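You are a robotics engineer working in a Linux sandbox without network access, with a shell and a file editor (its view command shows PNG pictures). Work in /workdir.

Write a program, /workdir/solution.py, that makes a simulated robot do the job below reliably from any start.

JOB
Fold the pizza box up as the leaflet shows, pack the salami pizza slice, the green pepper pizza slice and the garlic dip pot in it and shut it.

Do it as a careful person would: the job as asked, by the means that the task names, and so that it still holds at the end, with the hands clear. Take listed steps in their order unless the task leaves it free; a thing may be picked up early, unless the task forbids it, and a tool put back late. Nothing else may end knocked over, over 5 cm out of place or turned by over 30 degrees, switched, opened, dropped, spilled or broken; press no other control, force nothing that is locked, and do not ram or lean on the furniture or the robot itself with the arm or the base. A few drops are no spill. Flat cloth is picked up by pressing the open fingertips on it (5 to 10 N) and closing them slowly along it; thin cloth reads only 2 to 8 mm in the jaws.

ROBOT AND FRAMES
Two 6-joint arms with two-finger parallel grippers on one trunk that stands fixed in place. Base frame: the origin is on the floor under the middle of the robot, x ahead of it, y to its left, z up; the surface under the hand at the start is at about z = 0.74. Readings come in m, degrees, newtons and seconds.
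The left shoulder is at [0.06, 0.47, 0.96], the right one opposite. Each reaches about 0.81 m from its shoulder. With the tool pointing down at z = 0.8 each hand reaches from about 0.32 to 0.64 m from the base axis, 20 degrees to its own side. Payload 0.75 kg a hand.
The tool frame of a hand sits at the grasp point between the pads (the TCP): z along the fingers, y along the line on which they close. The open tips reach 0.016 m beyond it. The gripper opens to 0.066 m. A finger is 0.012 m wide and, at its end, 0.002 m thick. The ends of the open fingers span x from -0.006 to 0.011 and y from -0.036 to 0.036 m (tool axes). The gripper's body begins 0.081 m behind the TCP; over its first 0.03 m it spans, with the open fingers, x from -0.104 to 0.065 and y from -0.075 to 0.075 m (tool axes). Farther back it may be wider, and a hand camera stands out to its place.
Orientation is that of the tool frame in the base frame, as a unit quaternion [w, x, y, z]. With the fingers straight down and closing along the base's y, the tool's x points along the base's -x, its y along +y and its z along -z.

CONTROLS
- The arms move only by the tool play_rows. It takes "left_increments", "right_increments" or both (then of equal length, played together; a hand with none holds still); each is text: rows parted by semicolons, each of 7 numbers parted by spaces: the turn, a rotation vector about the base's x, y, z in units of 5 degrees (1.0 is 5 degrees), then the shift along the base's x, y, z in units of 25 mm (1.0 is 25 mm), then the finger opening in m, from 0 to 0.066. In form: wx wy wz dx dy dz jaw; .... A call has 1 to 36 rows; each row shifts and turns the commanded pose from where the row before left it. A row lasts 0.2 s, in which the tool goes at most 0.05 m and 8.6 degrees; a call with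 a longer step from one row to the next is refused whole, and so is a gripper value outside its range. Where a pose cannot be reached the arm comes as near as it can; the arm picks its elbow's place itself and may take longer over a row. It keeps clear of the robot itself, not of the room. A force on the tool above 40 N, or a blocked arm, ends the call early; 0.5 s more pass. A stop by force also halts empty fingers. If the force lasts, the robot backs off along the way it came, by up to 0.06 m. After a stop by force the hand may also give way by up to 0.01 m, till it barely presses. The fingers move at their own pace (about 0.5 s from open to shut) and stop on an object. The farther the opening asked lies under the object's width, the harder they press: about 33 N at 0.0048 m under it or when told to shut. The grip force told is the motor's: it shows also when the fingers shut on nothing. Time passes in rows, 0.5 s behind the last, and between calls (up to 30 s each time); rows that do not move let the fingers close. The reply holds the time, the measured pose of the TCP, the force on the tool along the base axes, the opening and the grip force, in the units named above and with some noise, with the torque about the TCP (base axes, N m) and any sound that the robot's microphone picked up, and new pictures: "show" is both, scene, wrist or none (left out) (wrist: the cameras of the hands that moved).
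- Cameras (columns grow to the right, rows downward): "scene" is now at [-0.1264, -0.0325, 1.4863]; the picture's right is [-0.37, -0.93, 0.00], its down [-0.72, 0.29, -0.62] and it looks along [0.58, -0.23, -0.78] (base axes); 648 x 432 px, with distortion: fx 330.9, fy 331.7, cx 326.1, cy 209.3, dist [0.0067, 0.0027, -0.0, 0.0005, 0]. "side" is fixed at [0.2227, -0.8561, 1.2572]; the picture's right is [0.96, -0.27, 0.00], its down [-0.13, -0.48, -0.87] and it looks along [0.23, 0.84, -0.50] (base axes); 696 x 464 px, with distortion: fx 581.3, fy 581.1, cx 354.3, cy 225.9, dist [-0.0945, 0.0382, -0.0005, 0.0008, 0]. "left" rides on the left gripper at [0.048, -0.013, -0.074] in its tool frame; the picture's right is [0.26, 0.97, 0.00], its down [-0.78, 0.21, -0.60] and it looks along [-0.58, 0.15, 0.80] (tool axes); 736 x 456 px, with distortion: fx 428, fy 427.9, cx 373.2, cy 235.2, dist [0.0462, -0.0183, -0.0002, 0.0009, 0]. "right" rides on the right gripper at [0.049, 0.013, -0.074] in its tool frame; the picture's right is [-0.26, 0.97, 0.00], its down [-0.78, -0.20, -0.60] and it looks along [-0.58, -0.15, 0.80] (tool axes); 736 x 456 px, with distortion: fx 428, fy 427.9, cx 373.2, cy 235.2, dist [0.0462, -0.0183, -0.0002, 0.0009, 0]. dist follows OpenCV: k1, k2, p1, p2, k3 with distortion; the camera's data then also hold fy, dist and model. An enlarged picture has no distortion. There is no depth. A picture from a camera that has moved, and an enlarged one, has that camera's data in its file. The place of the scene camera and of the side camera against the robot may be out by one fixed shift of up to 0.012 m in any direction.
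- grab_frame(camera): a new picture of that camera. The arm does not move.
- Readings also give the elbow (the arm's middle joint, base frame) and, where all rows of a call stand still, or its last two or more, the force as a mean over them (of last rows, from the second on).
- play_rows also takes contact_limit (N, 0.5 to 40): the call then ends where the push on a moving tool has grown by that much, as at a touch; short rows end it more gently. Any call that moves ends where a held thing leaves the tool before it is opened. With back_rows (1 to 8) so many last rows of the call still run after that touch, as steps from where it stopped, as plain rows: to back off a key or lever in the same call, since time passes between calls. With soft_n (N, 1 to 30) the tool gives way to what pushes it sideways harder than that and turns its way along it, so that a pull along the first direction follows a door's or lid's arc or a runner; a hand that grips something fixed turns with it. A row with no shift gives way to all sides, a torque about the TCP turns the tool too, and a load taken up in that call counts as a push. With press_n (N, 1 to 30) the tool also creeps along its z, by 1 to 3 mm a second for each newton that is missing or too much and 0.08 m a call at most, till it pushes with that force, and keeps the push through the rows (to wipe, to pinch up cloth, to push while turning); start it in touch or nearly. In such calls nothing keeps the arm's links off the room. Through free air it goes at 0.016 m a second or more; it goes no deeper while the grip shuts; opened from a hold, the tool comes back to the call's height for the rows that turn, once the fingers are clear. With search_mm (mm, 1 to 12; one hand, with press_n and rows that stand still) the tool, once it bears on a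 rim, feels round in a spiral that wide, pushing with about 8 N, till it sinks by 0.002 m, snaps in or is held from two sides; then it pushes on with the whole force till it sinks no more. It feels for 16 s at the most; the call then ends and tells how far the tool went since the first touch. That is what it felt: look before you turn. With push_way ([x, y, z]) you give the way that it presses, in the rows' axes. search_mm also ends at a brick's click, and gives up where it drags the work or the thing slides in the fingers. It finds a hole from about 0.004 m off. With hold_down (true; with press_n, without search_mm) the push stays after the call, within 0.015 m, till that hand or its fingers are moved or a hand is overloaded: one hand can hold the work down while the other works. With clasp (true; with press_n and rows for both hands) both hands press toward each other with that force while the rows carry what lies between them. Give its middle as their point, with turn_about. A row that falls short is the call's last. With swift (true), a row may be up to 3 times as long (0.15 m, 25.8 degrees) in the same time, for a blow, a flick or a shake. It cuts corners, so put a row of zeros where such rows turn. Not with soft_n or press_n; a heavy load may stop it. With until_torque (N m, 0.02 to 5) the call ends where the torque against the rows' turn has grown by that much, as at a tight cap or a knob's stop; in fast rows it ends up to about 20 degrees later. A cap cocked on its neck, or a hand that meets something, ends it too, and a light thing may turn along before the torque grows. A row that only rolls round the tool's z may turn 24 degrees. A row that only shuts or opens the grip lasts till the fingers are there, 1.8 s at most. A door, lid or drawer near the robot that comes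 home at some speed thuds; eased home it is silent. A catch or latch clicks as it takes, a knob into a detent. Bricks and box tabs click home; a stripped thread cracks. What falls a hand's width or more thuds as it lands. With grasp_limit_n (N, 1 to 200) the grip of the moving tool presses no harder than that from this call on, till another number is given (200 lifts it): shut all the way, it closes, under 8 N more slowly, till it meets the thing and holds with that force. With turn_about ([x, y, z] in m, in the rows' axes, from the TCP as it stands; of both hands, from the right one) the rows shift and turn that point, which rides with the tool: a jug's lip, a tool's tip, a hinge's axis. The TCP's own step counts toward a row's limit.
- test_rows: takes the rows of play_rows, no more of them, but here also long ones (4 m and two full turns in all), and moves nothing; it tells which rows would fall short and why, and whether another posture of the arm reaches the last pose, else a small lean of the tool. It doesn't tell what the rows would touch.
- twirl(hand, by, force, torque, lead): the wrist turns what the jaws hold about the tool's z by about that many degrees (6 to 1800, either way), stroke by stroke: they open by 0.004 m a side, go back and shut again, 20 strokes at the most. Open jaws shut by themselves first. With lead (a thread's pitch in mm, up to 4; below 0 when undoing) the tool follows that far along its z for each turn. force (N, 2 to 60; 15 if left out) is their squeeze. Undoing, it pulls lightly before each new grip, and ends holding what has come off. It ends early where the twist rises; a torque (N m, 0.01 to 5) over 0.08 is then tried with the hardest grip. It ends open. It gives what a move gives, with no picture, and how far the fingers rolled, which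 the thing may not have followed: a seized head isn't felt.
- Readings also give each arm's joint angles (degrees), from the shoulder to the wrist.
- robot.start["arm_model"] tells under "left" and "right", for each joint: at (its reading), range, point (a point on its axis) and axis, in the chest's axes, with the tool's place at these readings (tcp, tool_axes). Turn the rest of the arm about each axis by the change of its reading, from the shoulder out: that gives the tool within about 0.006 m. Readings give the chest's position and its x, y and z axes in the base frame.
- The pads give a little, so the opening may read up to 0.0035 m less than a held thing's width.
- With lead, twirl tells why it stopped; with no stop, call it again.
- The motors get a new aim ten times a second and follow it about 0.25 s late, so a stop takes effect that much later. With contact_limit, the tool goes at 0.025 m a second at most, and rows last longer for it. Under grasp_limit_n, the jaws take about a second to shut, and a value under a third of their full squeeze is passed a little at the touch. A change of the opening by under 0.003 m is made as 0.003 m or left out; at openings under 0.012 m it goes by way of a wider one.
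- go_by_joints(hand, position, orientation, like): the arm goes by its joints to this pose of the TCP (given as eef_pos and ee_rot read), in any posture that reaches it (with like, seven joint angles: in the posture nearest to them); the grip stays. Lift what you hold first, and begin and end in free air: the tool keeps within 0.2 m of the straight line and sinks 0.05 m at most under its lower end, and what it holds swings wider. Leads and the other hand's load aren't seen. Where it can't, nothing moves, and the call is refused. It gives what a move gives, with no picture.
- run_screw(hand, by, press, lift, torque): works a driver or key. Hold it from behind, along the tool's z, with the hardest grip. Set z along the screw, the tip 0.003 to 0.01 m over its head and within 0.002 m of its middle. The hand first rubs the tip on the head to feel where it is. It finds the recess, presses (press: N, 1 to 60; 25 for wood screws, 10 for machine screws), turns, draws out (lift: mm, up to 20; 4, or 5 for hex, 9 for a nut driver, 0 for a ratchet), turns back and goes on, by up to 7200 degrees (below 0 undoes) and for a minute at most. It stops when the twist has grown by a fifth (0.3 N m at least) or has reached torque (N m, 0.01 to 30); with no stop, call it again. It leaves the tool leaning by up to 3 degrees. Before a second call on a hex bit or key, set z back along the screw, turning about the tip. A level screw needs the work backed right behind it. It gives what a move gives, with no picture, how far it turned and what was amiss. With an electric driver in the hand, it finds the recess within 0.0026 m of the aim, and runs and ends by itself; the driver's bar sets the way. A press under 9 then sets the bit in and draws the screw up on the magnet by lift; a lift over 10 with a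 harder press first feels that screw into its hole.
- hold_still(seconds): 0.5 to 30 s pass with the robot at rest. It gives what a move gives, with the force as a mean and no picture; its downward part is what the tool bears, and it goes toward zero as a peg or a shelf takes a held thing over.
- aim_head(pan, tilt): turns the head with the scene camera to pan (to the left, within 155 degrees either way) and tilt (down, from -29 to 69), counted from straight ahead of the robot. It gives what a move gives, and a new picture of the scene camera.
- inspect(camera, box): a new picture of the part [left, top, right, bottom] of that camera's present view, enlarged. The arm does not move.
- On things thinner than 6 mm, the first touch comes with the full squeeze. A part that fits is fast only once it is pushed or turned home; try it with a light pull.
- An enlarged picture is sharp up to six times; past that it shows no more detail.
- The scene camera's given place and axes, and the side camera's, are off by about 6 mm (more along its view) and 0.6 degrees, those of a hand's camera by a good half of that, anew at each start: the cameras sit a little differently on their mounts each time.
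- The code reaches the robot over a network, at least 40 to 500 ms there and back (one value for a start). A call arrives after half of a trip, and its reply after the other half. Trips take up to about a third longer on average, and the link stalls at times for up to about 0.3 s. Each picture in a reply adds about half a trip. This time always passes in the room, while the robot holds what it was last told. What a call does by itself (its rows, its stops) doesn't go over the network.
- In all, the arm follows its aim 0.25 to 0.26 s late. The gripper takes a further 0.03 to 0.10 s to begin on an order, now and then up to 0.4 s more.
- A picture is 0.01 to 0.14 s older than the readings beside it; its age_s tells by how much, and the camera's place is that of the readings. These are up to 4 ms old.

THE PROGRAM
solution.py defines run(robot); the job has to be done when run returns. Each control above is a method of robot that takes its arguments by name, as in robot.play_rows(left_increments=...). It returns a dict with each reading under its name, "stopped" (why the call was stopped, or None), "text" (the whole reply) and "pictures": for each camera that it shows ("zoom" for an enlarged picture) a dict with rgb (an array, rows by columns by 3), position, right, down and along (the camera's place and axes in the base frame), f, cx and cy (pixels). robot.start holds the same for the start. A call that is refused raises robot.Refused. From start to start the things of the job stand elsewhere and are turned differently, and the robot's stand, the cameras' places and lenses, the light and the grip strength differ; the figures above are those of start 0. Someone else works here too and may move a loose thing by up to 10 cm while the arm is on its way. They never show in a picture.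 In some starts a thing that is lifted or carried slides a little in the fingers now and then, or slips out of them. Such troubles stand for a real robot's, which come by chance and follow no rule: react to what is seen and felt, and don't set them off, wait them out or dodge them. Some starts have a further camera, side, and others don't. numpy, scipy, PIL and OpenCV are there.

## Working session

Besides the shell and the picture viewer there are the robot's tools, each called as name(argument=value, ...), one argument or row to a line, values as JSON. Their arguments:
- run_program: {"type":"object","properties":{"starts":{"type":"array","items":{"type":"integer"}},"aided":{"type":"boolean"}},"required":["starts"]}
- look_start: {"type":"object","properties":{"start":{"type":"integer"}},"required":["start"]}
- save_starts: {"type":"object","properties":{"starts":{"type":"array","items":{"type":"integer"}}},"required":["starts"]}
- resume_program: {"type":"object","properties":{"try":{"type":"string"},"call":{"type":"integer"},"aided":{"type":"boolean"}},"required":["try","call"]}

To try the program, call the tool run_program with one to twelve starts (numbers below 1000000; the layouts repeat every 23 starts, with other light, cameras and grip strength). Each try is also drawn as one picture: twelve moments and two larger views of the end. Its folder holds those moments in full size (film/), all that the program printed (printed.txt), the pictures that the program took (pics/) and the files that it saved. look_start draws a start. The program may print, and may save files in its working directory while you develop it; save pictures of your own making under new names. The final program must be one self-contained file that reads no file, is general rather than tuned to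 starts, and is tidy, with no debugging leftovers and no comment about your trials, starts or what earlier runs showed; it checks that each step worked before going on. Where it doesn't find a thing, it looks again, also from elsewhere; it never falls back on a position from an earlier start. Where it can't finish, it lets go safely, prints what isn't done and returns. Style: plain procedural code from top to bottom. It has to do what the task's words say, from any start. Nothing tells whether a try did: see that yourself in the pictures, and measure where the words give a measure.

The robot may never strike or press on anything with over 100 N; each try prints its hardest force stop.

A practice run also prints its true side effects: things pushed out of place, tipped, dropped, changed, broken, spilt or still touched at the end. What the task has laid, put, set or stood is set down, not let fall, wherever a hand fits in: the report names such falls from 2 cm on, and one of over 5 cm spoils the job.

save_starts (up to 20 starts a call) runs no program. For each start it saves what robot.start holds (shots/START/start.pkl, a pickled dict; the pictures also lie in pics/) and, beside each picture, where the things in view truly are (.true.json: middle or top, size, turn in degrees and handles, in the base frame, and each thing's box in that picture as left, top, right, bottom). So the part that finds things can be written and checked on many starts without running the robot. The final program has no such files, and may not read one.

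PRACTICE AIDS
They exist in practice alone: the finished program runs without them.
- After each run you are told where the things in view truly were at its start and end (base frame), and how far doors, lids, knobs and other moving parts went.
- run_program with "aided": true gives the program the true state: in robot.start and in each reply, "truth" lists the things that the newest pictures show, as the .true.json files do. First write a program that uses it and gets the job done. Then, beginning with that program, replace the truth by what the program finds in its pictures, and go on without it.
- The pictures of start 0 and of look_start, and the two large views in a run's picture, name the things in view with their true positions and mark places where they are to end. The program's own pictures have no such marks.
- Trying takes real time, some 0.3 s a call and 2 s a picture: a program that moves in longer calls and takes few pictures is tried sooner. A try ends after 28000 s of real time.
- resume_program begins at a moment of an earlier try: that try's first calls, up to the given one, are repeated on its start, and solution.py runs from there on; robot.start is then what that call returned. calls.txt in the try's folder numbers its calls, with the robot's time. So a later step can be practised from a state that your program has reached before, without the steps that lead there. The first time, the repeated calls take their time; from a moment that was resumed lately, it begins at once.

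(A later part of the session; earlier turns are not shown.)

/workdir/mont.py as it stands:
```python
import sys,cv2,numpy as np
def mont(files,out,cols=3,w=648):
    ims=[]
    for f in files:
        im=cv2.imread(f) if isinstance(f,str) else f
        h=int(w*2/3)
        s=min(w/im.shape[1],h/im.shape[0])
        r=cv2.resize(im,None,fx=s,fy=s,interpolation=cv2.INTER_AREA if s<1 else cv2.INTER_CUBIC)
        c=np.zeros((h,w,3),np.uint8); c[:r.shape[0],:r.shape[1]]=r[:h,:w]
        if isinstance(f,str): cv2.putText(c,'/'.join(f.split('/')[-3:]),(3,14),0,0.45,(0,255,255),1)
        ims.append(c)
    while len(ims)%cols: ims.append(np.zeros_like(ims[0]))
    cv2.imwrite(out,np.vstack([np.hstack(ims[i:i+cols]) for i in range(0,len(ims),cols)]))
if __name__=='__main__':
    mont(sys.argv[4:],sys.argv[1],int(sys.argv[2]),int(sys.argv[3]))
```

View /workdir/m.png

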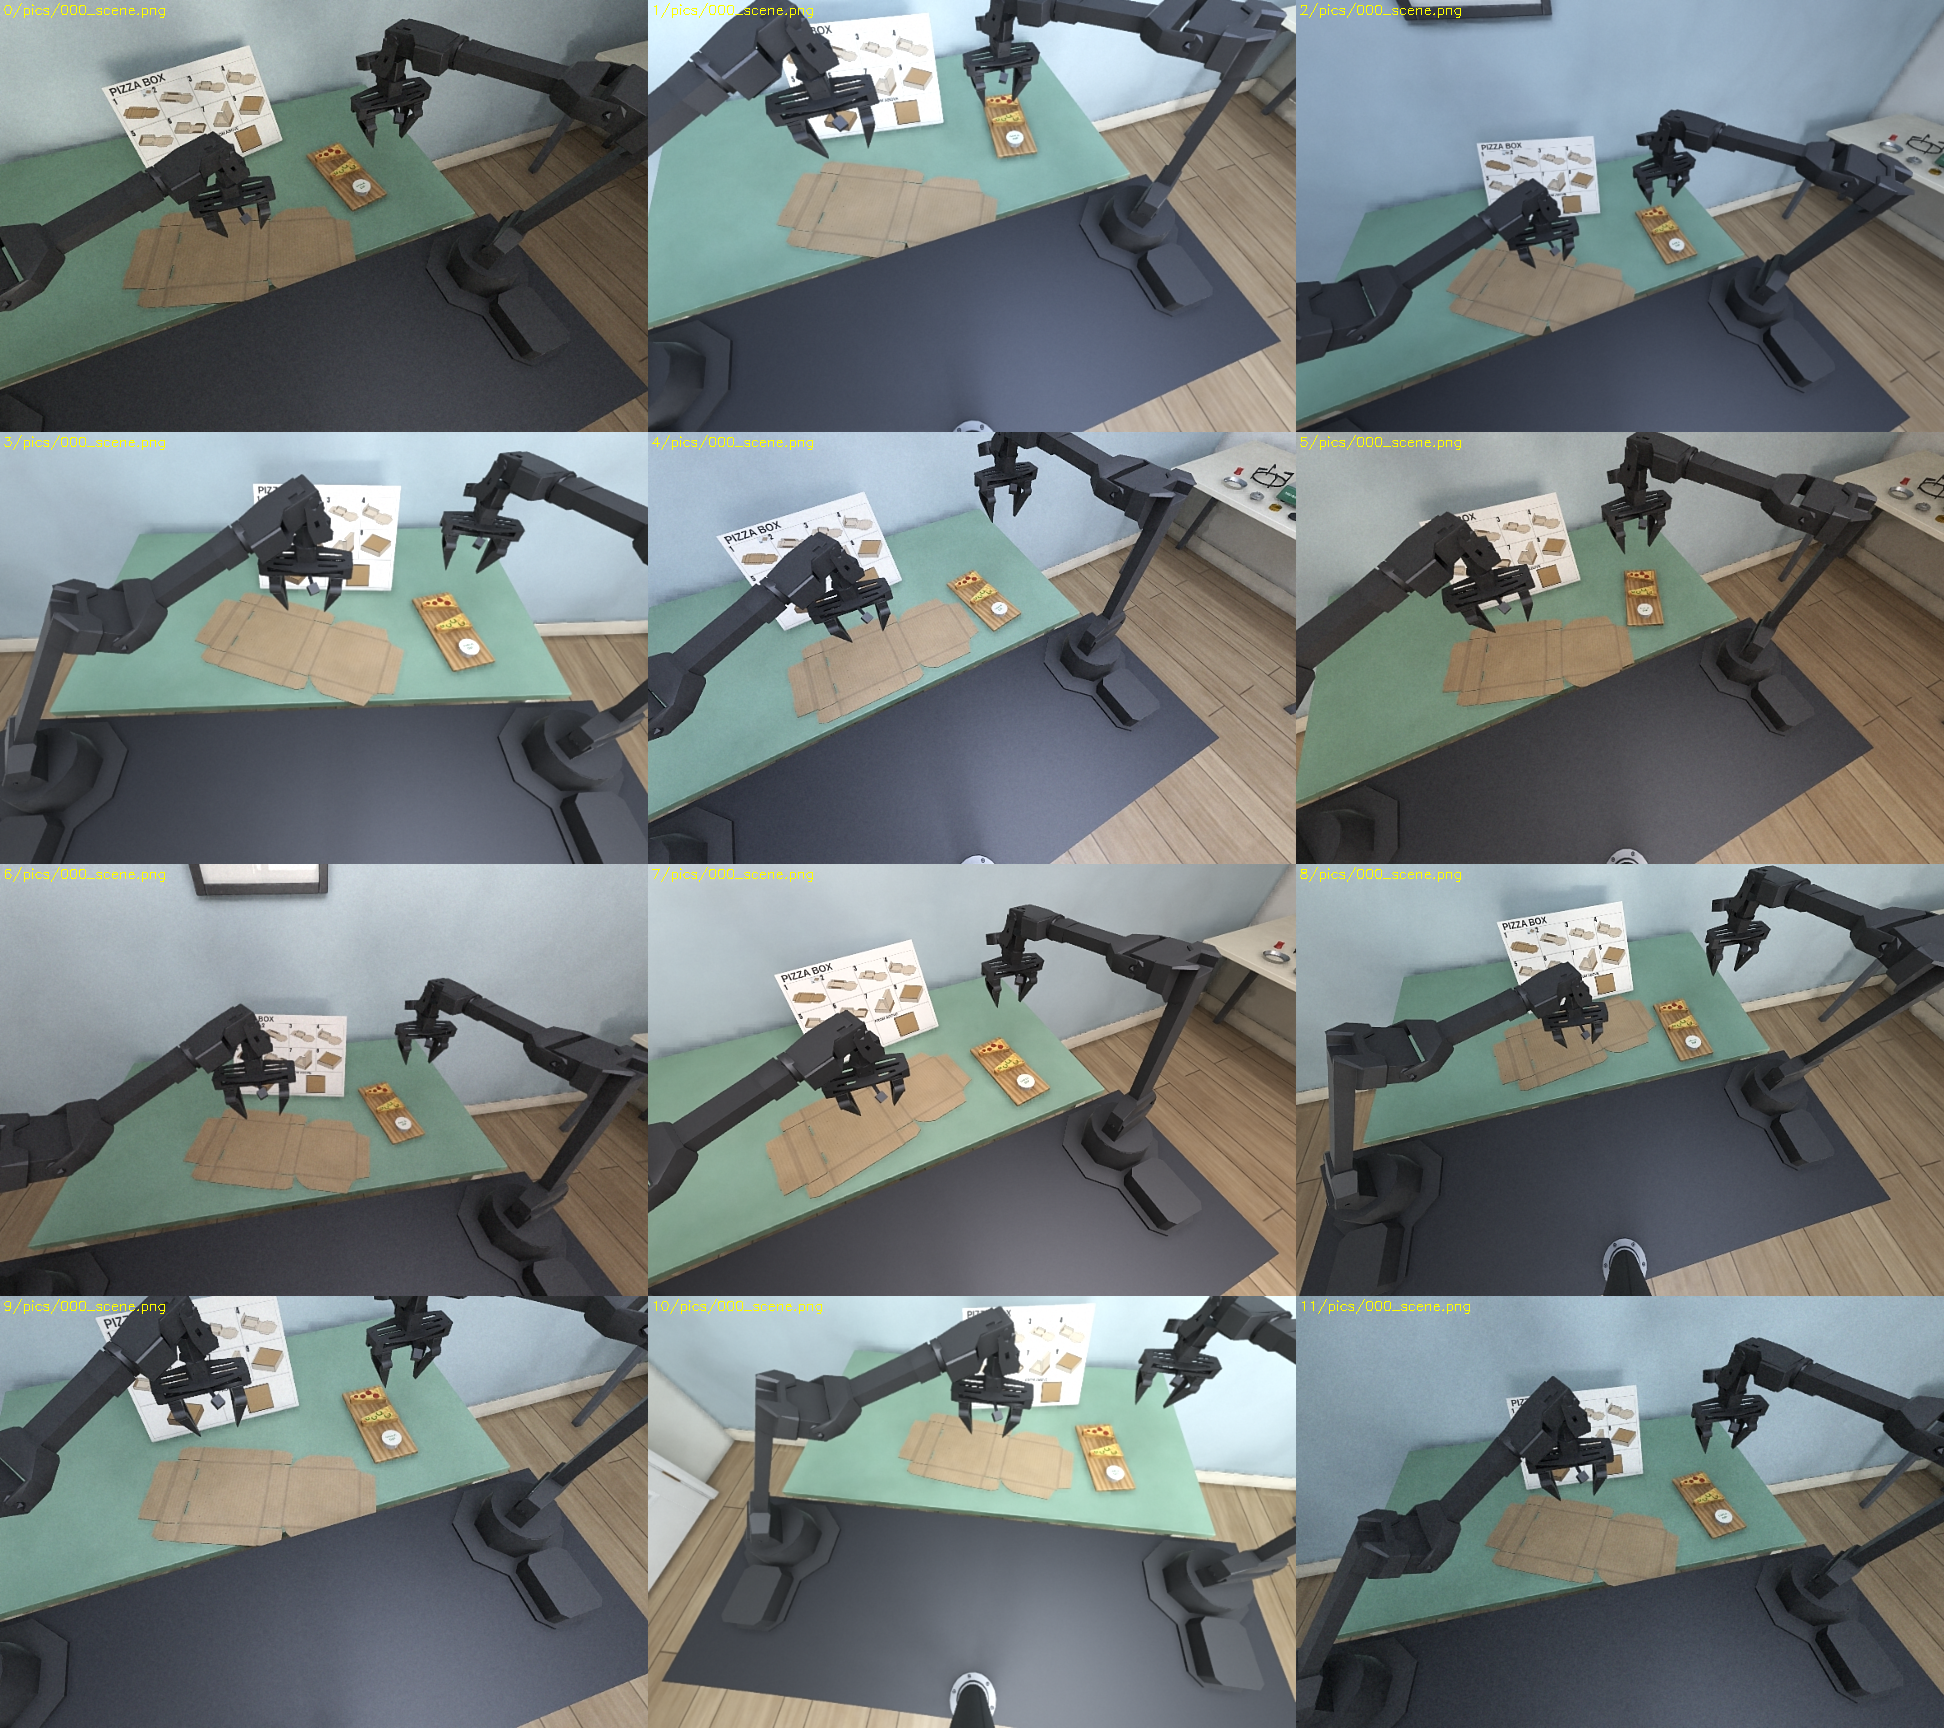

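```bash
cd /workdir; cat > solution.py <<'E'
import numpy as np, cv2
def sv(n,p): cv2.imwrite(n+'.png',p['rgb'][:,:,::-1])
def run(robot):
    r=robot.play_rows(left_increments=';'.join(['0 0 0 0 1.6 0.3 0.066']*10),right_increments=';'.join(['0 0 0 0 -0.6 0 0.066']*10),show='both')
    print(r['text']); print(r.keys())
    r=robot.aim_head(pan=0,tilt=50); print(r['text'])
    r=robot.inspect(camera='side',box=[410,30,680,280]); sv('leaf_side',r['pictures']['zoom']); print({k:v for k,v in r['pictures']['zoom'].items() if k!='rgb'}, r['pictures']['zoom']['rgb'].shape)
    for i,b in enumerate([[450,40,580,130],[540,70,670,160],[430,100,560,190],[520,130,650,220],[415,140,600,270]]):
        r=robot.inspect(camera='side',box=b); sv('leaf_side%d'%i,r['pictures']['zoom'])
    r=robot.inspect(camera='scene',box=[230,60,420,190]); sv('leaf_scene',r['pictures']['zoom'])
    r=robot.inspect(camera='scene',box=[170,170,480,340]); sv('blank',r['pictures']['zoom'])
E
```

```text
(no output)
```

run_program(
  starts=[0],
  aided=true,
)

```text
start 0: the program ran to its end; ended at 6 s after 10 calls; force stops 0; side effects: none; picture: runs/003_start0/film.png
truly, at the start (base frame, m): pizza box middle [0.385, 0.073, 0.741], turned 163.0 degrees; salami pizza slice middle [0.597, -0.346, 0.762], turned 95.0 degrees; pizza box inside top [0.384, 0.072, 0.743], turned 163.0 degrees; green pepper pizza slice middle [0.513, -0.36, 0.762], turned 104.0 degrees; garlic dip pot middle [0.426, -0.375, 0.763], turned -80.0 degrees; pizza box right back ear middle [0.238, -0.008, 0.741], turned to 0.0 degrees (shut 90.0, open 0.0); pizza box back wall middle [0.349, -0.043, 0.741], turned to -0.0 degrees (shut 90.0, open 0.0); pizza box right lid wing middle [0.213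, -0.126, 0.741], turned to 0.0 degrees (shut 90.0, open 0.0); pizza box right side middle [0.273, 0.107, 0.741], turned to 0.0 degrees (shut 90.0, open 0.0); pizza box lid middle [0.315, -0.153, 0.741], turned to 0.0 degrees (shut 90.0, open 0.0); pizza box left back ear middle [0.46, -0.076, 0.741], turned to 0.0 degrees (shut 90.0, open 0.0); pizza box left lid wing middle [0.416, -0.188, 0.741], turned to 0.0 degrees (shut 90.0, open 0.0); pizza box left side middle [0.496, 0.039, 0.741], turned to 0.0 degrees (shut 90.0, open 0.0); pizza box lid flap middle [0.282, -0.26, 0.741], turned to 0.0 degrees (shut 90.0, open 0.0); pizza box right front ear middle [0.309, 0.224, 0.741], turned to -0.0 degrees (shut 90.0, open 0.0); pizza box front wall middle [0.42, 0.189, 0.741], turned to -0.0 degrees (shut 90.0, open 0.0)
truly, at the end (base frame, m): pizza box middle [0.385, 0.073, 0.741], turned 163.0 degrees; salami pizza slice middle [0.597, -0.346, 0.762], turned 95.0 degrees; pizza box inside top [0.384, 0.072, 0.743], turned 163.0 degrees; green pepper pizza slice middle [0.513, -0.36, 0.762], turned 104.0 degrees; garlic dip pot middle [0.426, -0.375, 0.763], turned -80.0 degrees; pizza box right front ear middle [0.309, 0.224, 0.741], turned to -0.0 degrees (shut 90.0, open 0.0); pizza box inner wall middle [0.436, 0.242, 0.741], turned to 0.0 degrees (shut 90.0, open 0.0); pizza box wall top middle [0.428, 0.216, 0.741], turned to -0.0 degrees (shut 90.0, open 0.0); pizza box front wall middle [0.42, 0.189, 0.741], turned to -0.0 degrees (shut 90.0, open 0.0); pizza board middle [0.513, -0.36, 0.746], turned -80.0 degrees; pizza box right side middle [0.273, 0.107, 0.741], turned to 0.0 degrees (shut 90.0, open 0.0); pizza box lid flap middle [0.282, -0.26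, 0.741], turned to 0.0 degrees (shut 90.0, open 0.0); pizza box left front ear middle [0.531, 0.157, 0.741], turned to -0.0 degrees (shut 90.0, open 0.0); pizza box left lid wing middle [0.416, -0.188, 0.741], turned to 0.0 degrees (shut 90.0, open 0.0)
truly, parts that move: pizza box right back ear turns from 90 (shut) to 0 (open) degrees: 0 at the start, 0 to 0 on the way, 0 at the end; pizza box back wall turns from 90 (shut) to 0 (open) degrees: -0 at the start, -0 to -0 on the way, -0 at the end; pizza box right lid wing turns from 90 (shut) to 0 (open) degrees: 0 at the start, 0 to 0 on the way, 0 at the end; pizza box right side turns from 90 (shut) to 0 (open) degrees: 0 at the start, 0 to 0 on the way, 0 at the end; pizza box lid turns from 90 (shut) to 0 (open) degrees: 0 at the start, 0 to 0 on the way, 0 at the end; pizza box left back ear turns from 90 (shut) to 0 (open) degrees: 0 at the start, 0 to 0 on the way, 0 at the end; pizza box left lid wing turns from 90 (shut) to 0 (open) degrees: 0 at the start, 0 to 0 on the way, 0 at the end; pizza box left side turns from 90 (shut) to 0 (open) degrees: 0 at the start, 0 to 0 on the way, 0 at the end
time: 2.7
left_eef_pos: [0.2886, 0.3767, 1.0244]
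left_ee_rot: [-0.007, 0.002, 1.0, 0.004]
left_ft_force: [5.1, -3.4, 2.5]
left_moment: [-0.02, -0.1, 0.09]
left_finger_gap: 0.066
left_gripper_force: 0.0
left_joint angles: [22.3, -20.2, 0.0, 117.4, -0.1, 83.7, 22.1]
left_elbow: [0.0159, 0.488, 1.2619]
right_eef_pos: [0.3199, -0.5015, 1.044]
right_ee_rot: [-0.011, -0.001, 1.0, 0.002]
right_ft_force: [5.1, 0.5, 2.1]
right_moment: [0.08, 0.05, -0.1]
right_finger_gap: 0.066
right_gripper_force: 0.1
right_joint angles: [-6.9, -17.4, 0.0, 111.3, 0.0, 87.5, -7.0]
right_elbow: [0.027, -0.4659, 1.264]
left joints allow a turn about the tool's z of: [190.0, -150.0]
right joints allow a turn about the tool's z of: [180.0, -160.0]
chest position: [-0.0001, 0.0001, 0.9599]
chest axes: [[1.0, 0.0, 0.0], [0.0, 1.0, 0.0], [0.0, 0.0, 1.0]]
head pan, tilt: [-22.0, 51.4]
dict_keys(['stopped', 'text', 'time', 'left_eef_pos', 'left_ee_rot', 'left_ft_force', 'left_moment', 'left_finger_gap', 'left_gripper_force', 'left_joint angles', 'left_elbow', 'right_eef_pos', 'right_ee_rot', 'right_ft_force', 'right_moment', 'right_finger_gap', 'right_gripper_force', 'right_joint angles', 'right_elbow', "left joints allow a turn about the tool's z of", "right joints allow a turn about the tool's z of", 'chest position', 'chest axes', 'head pan, tilt', 'truth', 'pictures'])
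time: 4.3
left_eef_pos: [0.2878, 0.377, 1.0241]
left_ee_rot: [-0.008, 0.004, 1.0, 0.003]
left_ft_force: [5.3, -3.9, 2.9]
left_moment: [0.1, 0.08, 0.06]
left_finger_gap: 0.066
left_gripper_force: 0.0
left_joint angles: [22.2, -20.4, 0.0, 117.7, 0.1, 83.6, 21.7]
left_elbow: [0.0149, 0.4881, 1.262]
right_eef_pos: [0.3197, -0.5017, 1.0439]
right_ee_rot: [-0.011, -0.001, 1.0, 0.002]
right_ft_force: [6.0, 0.8, 3.1]
right_moment: [0.04, 0.06, -0.09]
right_finger_gap: 0.066
right_gripper_force: 0.1
right_joint angles: [-7.0, -17.5, 0.0, 111.3, 0.0, 87.5, -7.1]
right_elbow: [0.027, -0.4659, 1.264]
chest position: [-0.0001, 0.0001, 0.9599]
chest axes: [[1.0, 0.0, 0.0], [0.0, 1.0, 0.0], [0.0, 0.0, 1.0]]
head pan, tilt: [-0.1, 50.0]
{'position': array([ 0.2227, -0.8561,  1.2572]), 'right': array([ 0.9639, -0.2663,  0.    ]), 'down': array([-0.1327, -0.4803, -0.867 ]), 'along': array([ 0.2309,  0.8357, -0.4983]), 'f': 1034.2, 'cx': 17.8, 'cy': 360.6, 'age_s': 0.092} (460, 696, 3)
```

```bash
cd /workdir; ls -R runs/003_start0 | head -60; cd runs/003_start0; cat calls.txt; python3 ../../mont.py ../../m.png 2 900 leaf_side.png leaf_side0.png leaf_side1.png leaf_side2.png leaf_side3.png leaf_side4.png
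```

```text
runs/003_start0:
blank.png
calls.txt
film
film.png
leaf_scene.png
leaf_side.png
leaf_side0.png
leaf_side1.png
leaf_side2.png
leaf_side3.png
leaf_side4.png
pics
printed.txt
solution.py

runs/003_start0/film:
00_0s.png
01_0s.png
02_3s.png
03_3s.png
04_3s.png
05_3s.png
06_4s.png
07_4s.png
08_4s.png
09_4s.png
10_6s.png
11_6s.png

runs/003_start0/pics:
000_left.json
000_left.png
000_right.json
000_right.png
000_scene.json
000_scene.png
000_side.json
000_side.png
001_left.json
001_left.png
001_right.json
001_right.png
001_scene.json
001_scene.png
002_scene.json
002_scene.png
003_zoom.json
003_zoom.png
004_zoom.json
004_zoom.png
005_zoom.json
005_zoom.png
006_zoom.json
006_zoom.png
007_zoom.json
007_zoom.png
008_zoom.json
008_zoom.png
009_zoom.json
1 2.7 s play_rows
2 4.3 s aim_head
3 4.6 s inspect
4 4.8 s inspect
5 5.1 s inspect
6 5.3 s inspect
7 5.6 s inspect
8 5.8 s inspect
9 6.0 s inspect
10 6.3 s inspect
```

View /workdir/m.png

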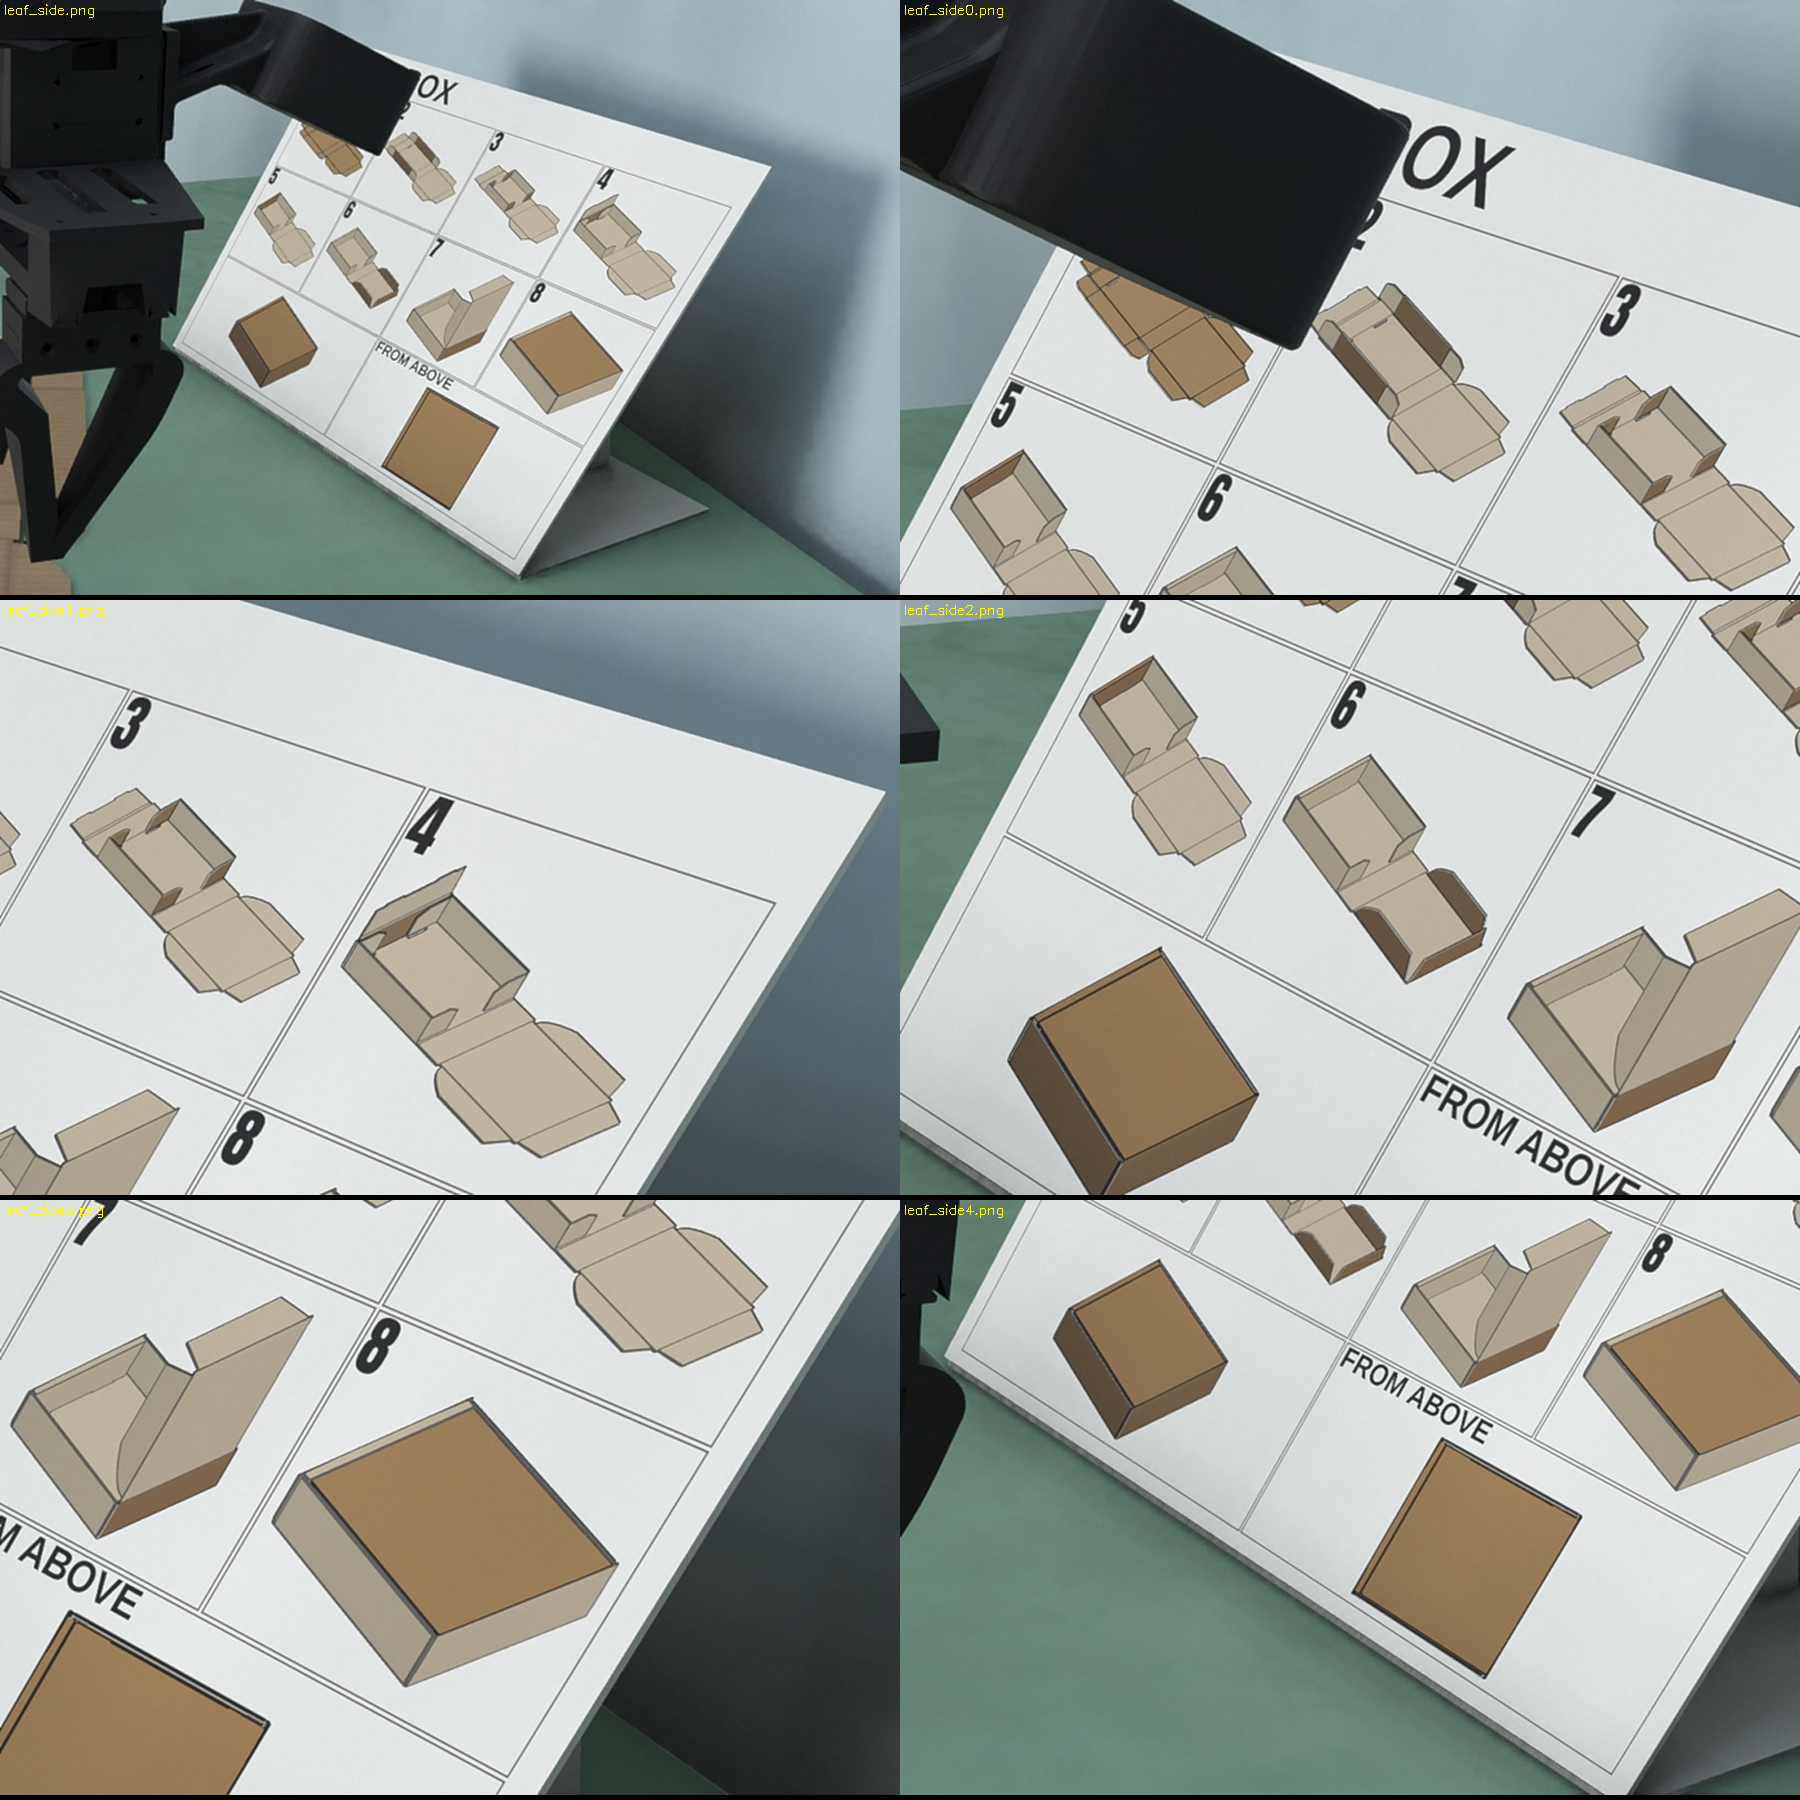

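```bash
cd /workdir/runs/003_start0; python3 ../../mont.py ../../m.png 2 900 leaf_scene.png blank.png pics/002_scene.png pics/001_left.png; cat pics/010_zoom.json; cat pics/002_scene.true.json 2>/dev/null
```

```text
{"position": [-0.1184, -0.0002, 1.4885], "right": [-0.0017, -1.0, 0.0], "down": [-0.7657, 0.0013, -0.6432], "along": [0.6432, -0.0011, -0.7657], "f": 692.8, "cx": 326.4, "cy": 122.8, "age_s": 0.036}
```

View /workdir/m.png

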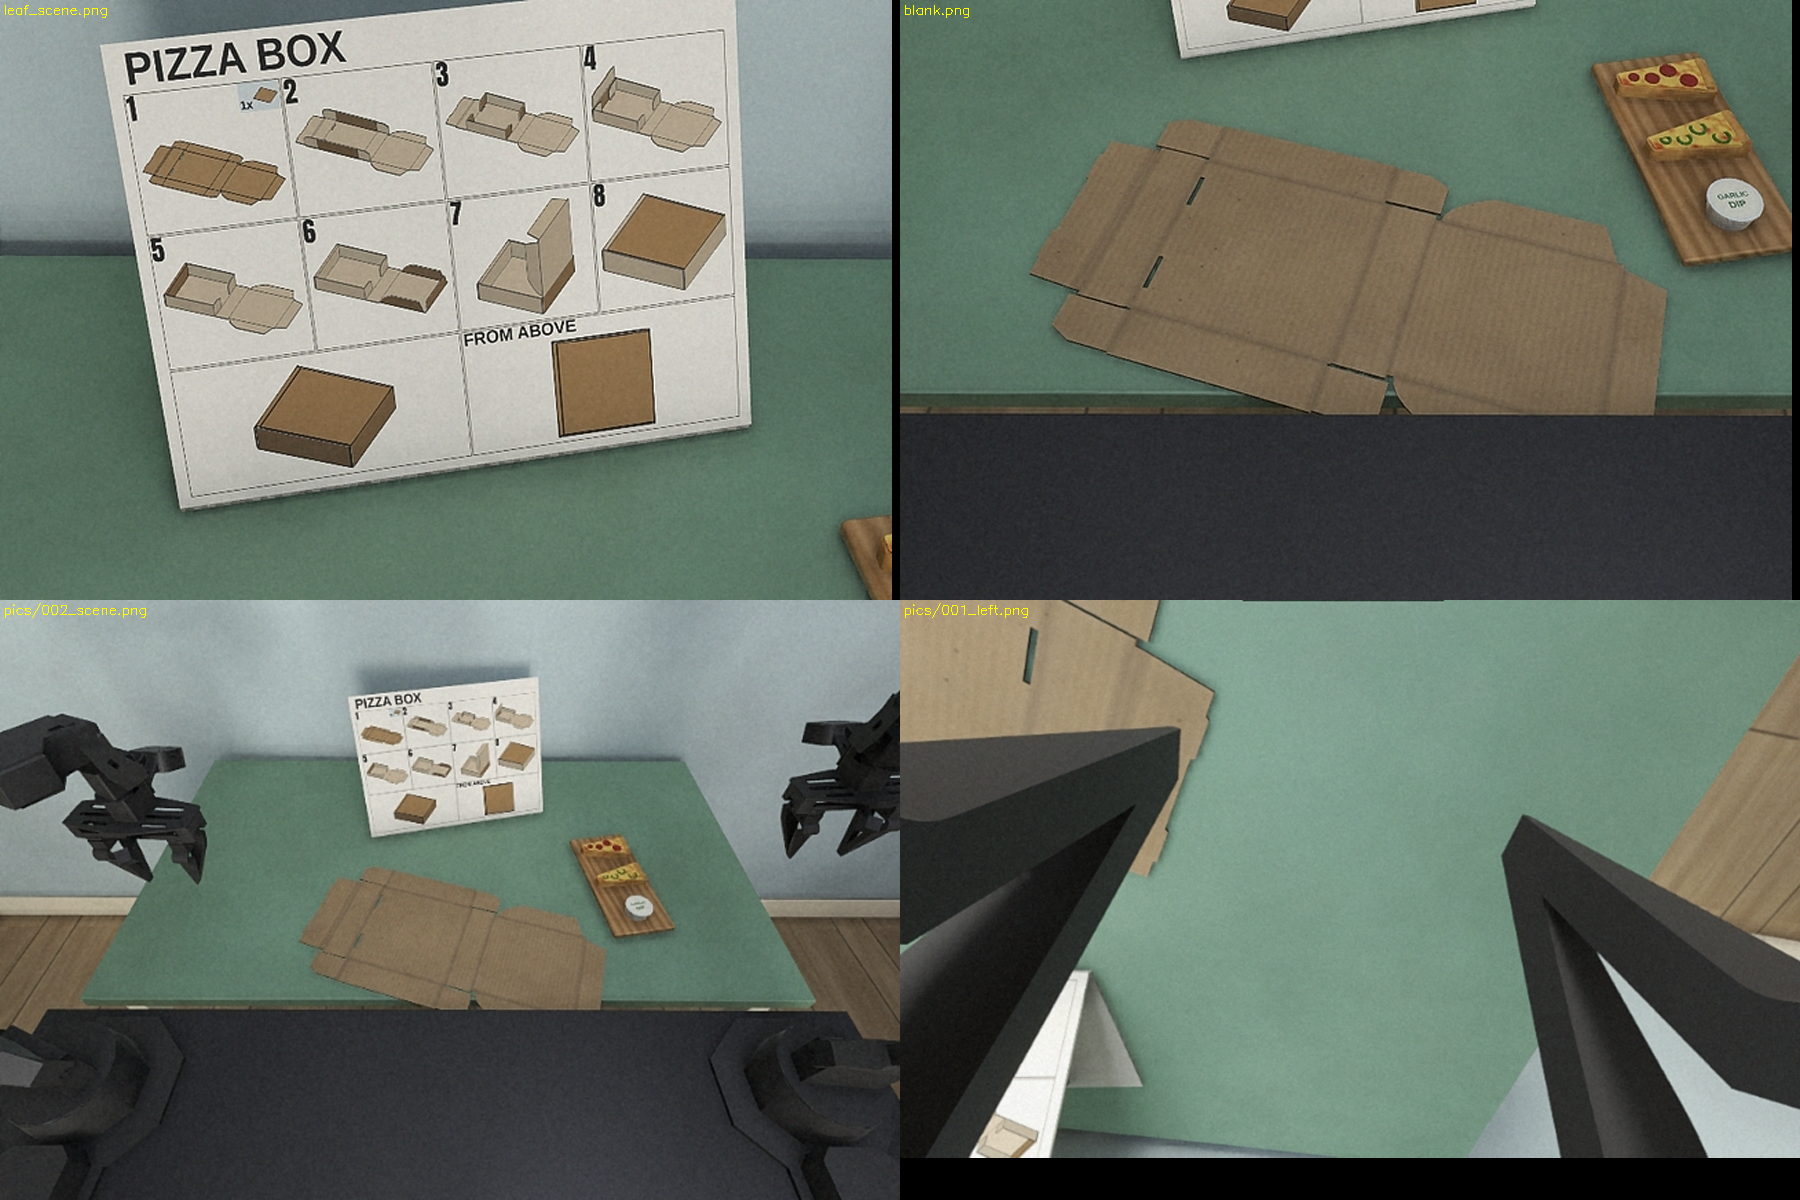

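View /workdir/runs/003_start0/film.png

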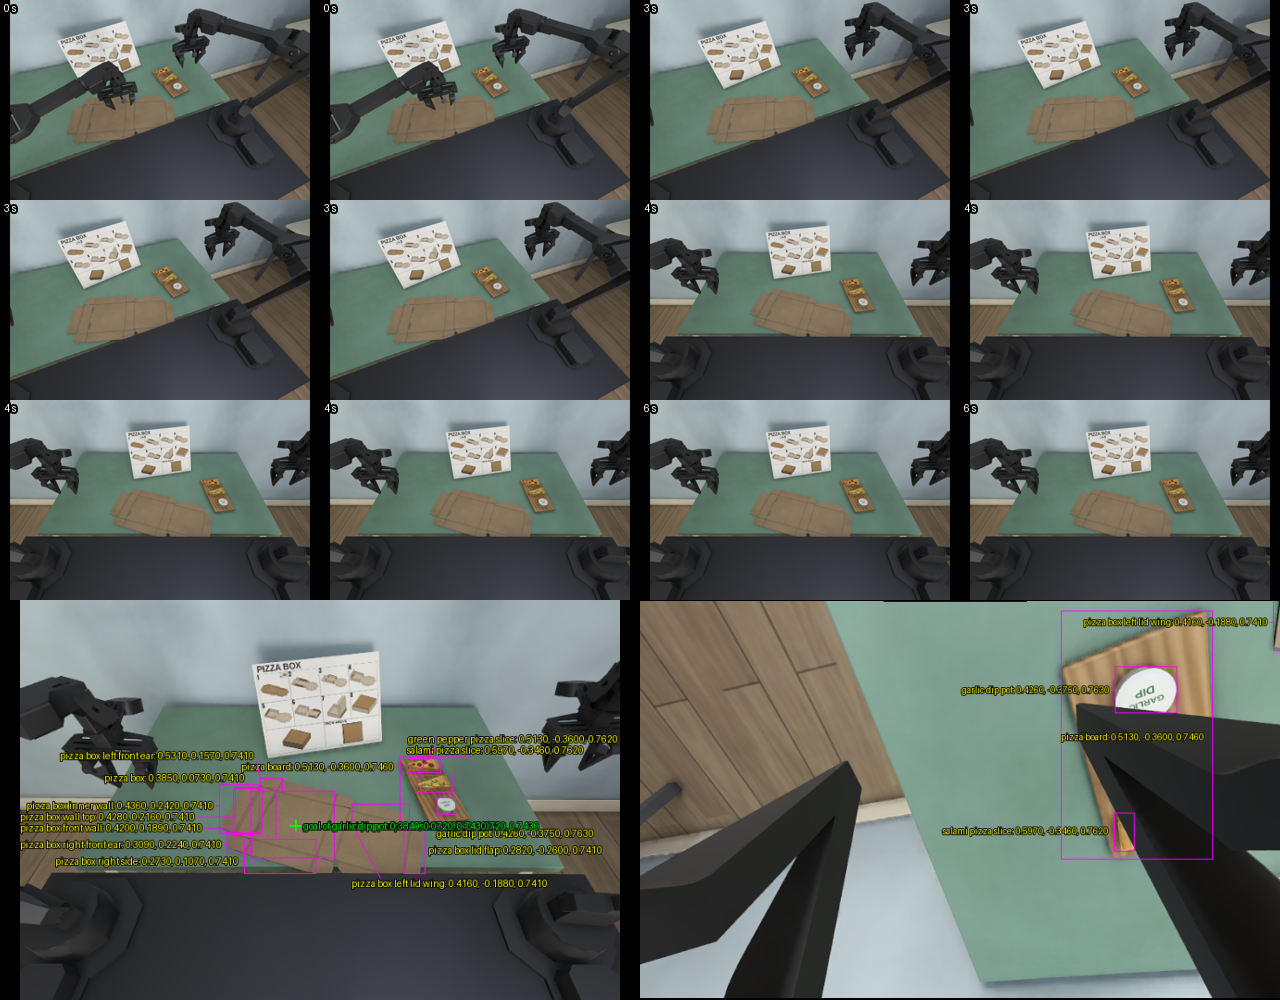

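```bash
cd /workdir; cat > geo.py <<'E'
import json,glob,pickle,numpy as np
from collections import defaultdict
acc=defaultdict(list)
for s in range(23):
    th={}
    for f in glob.glob(f'shots/{s}/pics/*.true.json'):
        for t in json.load(open(f))['things']: th[t['name']]=t
    b=th['pizza box']; c=np.array(b['centre']); l=np.array(th['pizza box lid']['centre'])
    d=(c-l)[:2]; a=np.arctan2(d[1],d[0])-np.pi/2
    R=np.array([[np.cos(a),-np.sin(a),0],[np.sin(a),np.cos(a),0],[0,0,1]])
    for n,t in th.items():
        if n.startswith('pizza box'):
            for k in ('centre','pivot','top'):
                if k in t: acc[n,k].append(R.T@(np.array(t[k])-c))
            if 'handles' in t: acc[n,'h'].append(R.T@(np.array(t['handles'][0])-c))
            if 'axis' in t: acc[n,'axis'].append(R.T@(np.array(t['axis']))/1000)
            if 'shut_open' in t: acc[n,'so'].append(np.array(t['shut_open'])/1000)
for k in sorted(acc): print(k,len(acc[k]),np.round(np.mean(acc[k],0)*1000,1),np.round(np.std(acc[k],0)*1000,1))
E
python3 geo.py; pip list 2>/dev/null | head -50
```

```text
('pizza box', 'centre') 23 [0. 0. 0.] [0. 0. 0.]
('pizza box back wall', 'axis') 23 [-1. -0.  0.] [0. 0. 0.]
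('pizza box back wall', 'centre') 23 [-1.000e-01 -1.213e+02  0.000e+00] [0.3 0.4 0. ]
('pizza box back wall', 'pivot') 23 [  0.  -96.6   0. ] [0.3 0.4 0. ]
('pizza box back wall', 'so') 23 [90.  0.] [0. 0.]
('pizza box front wall', 'axis') 17 [1. 0. 0.] [0. 0. 0.]
('pizza box front wall', 'centre') 17 [1.000e-01 1.212e+02 0.000e+00] [0.6 0.3 0. ]
('pizza box front wall', 'pivot') 17 [ 0.1 96.6  0. ] [0.4 0.4 0. ]
('pizza box front wall', 'so') 17 [90.  0.] [0. 0.]
('pizza box inner wall', 'axis') 1 [ 1. -0.  0.] [0. 0. 0.]
('pizza box inner wall', 'centre') 1 [  1.5 176.4   0. ] [0. 0. 0.]
('pizza box inner wall', 'h') 1 [  1.3 192.7   0. ] [0. 0. 0.]
('pizza box inner wall', 'pivot') 1 [  1.3 152.1   0. ] [0. 0. 0.]
('pizza box inner wall', 'so') 1 [90.  0.] [0. 0.]
('pizza box inside', 'top') 23 [ 0.1 -1.7  2. ] [0.5 0.4 0. ]
('pizza box left back ear', 'axis') 22 [-1. -0.  0.] [0. 0. 0.]
('pizza box left back ear', 'centre') 22 [ 116.  -120.7    0. ] [0.3 0.5 0. ]
('pizza box left back ear', 'h') 22 [ 106.2 -141.7    0. ] [0.3 0.5 0. ]
('pizza box left back ear', 'pivot') 22 [116.8 -93.1   0. ] [0.3 0.5 0. ]
('pizza box left back ear', 'so') 22 [90.  0.] [0. 0.]
('pizza box left lid wing', 'axis') 15 [-0. -1.  0.] [0. 0. 0.]
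('pizza box left lid wing', 'centre') 15 [ 106.3 -240.7    0. ] [0.4 0.5 0. ]
('pizza box left lid wing', 'h') 15 [ 120.  -251.7    0. ] [0.5 0.5 0. ]
('pizza box left lid wing', 'pivot') 15 [  87.1 -237.4    0. ] [0.3 0.4 0. ]
('pizza box left lid wing', 'so') 15 [90.  0.] [0. 0.]
('pizza box left side', 'axis') 17 [ 0. -1.  0.] [0. 0. 0.]
('pizza box left side', 'centre') 17 [116.2  -0.    0. ] [0.2 0.4 0. ]
('pizza box left side', 'pivot') 17 [91.5 -0.1  0. ] [0.5 0.4 0. ]
('pizza box left side', 'so') 17 [90.  0.] [0. 0.]
('pizza box lid', 'axis') 23 [-1. -0.  0.] [0. 0. 0.]
('pizza box lid', 'centre') 23 [  -0.  -237.4    0. ] [0.  0.4 0. ]
('pizza box lid', 'pivot') 23 [   0.2 -145.6    0. ] [0.4 0.4 0. ]
('pizza box lid', 'so') 23 [90.  0.] [0. 0.]
('pizza box lid flap', 'axis') 22 [-1. -0.  0.] [0. 0. 0.]
('pizza box lid flap', 'centre') 22 [ 1.000e-01 -3.487e+02  0.000e+00] [0.5 0.4 0. ]
('pizza box lid flap', 'h') 22 [ 1.000e-01 -3.615e+02  0.000e+00] [0.6 0.4 0. ]
('pizza box lid flap', 'pivot') 22 [ 1.000e-01 -3.288e+02  0.000e+00] [0.4 0.5 0. ]
('pizza box lid flap', 'so') 22 [90.  0.] [0. 0.]
('pizza box right back ear', 'axis') 23 [-1. -0.  0.] [0. 0. 0.]
('pizza box right back ear', 'centre') 23 [-115.9 -120.8    0. ] [0.4 0.4 0. ]
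('pizza box right back ear', 'h') 23 [-111.7 -141.7    0. ] [0.3 0.5 0. ]
('pizza box right back ear', 'pivot') 23 [-116.6  -93.2    0. ] [0.3 0.5 0. ]
('pizza box right back ear', 'so') 23 [90.  0.] [0. 0.]
('pizza box right front ear', 'axis') 20 [1. 0. 0.] [0. 0. 0.]
('pizza box right front ear', 'centre') 20 [-116.   122.5    0. ] [0.5 0.4 0. ]
('pizza box right front ear', 'h') 20 [-111.8  145.1    0. ] [0.6 0.4 0. ]
('pizza box right front ear', 'pivot') 20 [-116.8   93.2    0. ] [0.6 0.3 0. ]
('pizza box right front ear', 'so') 20 [90.  0.] [0. 0.]
('pizza box right lid wing', 'axis') 22 [-0.  1.  0.] [0. 0. 0.]
('pizza box right lid wing', 'centre') 22 [-106.1 -240.6    0. ] [0.4 0.5 0. ]
('pizza box right lid wing', 'h') 22 [-119.9 -251.7    0. ] [0.4 0.4 0. ]
('pizza box right lid wing', 'pivot') 22 [ -86.8 -237.4    0. ] [0.4 0.4 0. ]
('pizza box right lid wing', 'so') 22 [90.  0.] [0. 0.]
('pizza box right side', 'axis') 23 [-0.  1.  0.] [0. 0. 0.]
('pizza box right side', 'centre') 23 [-1.161e+02 -1.000e-01  0.000e+00] [0.4 0.5 0. ]
('pizza box right side', 'pivot') 23 [-91.5  -0.1   0. ] [0.4 0.4 0. ]
('pizza box right side', 'so') 23 [90.  0.] [0. 0.]
('pizza box wall top', 'axis') 4 [1. 0. 0.] [0. 0. 0.]
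('pizza box wall top', 'centre') 4 [ -0.3 149.2   0. ] [0.6 0.4 0. ]
('pizza box wall top', 'pivot') 4 [  0.  145.4   0. ] [0.8 0.5 0. ]
('pizza box wall top', 'so') 4 [90.  0.] [0. 0.]
```

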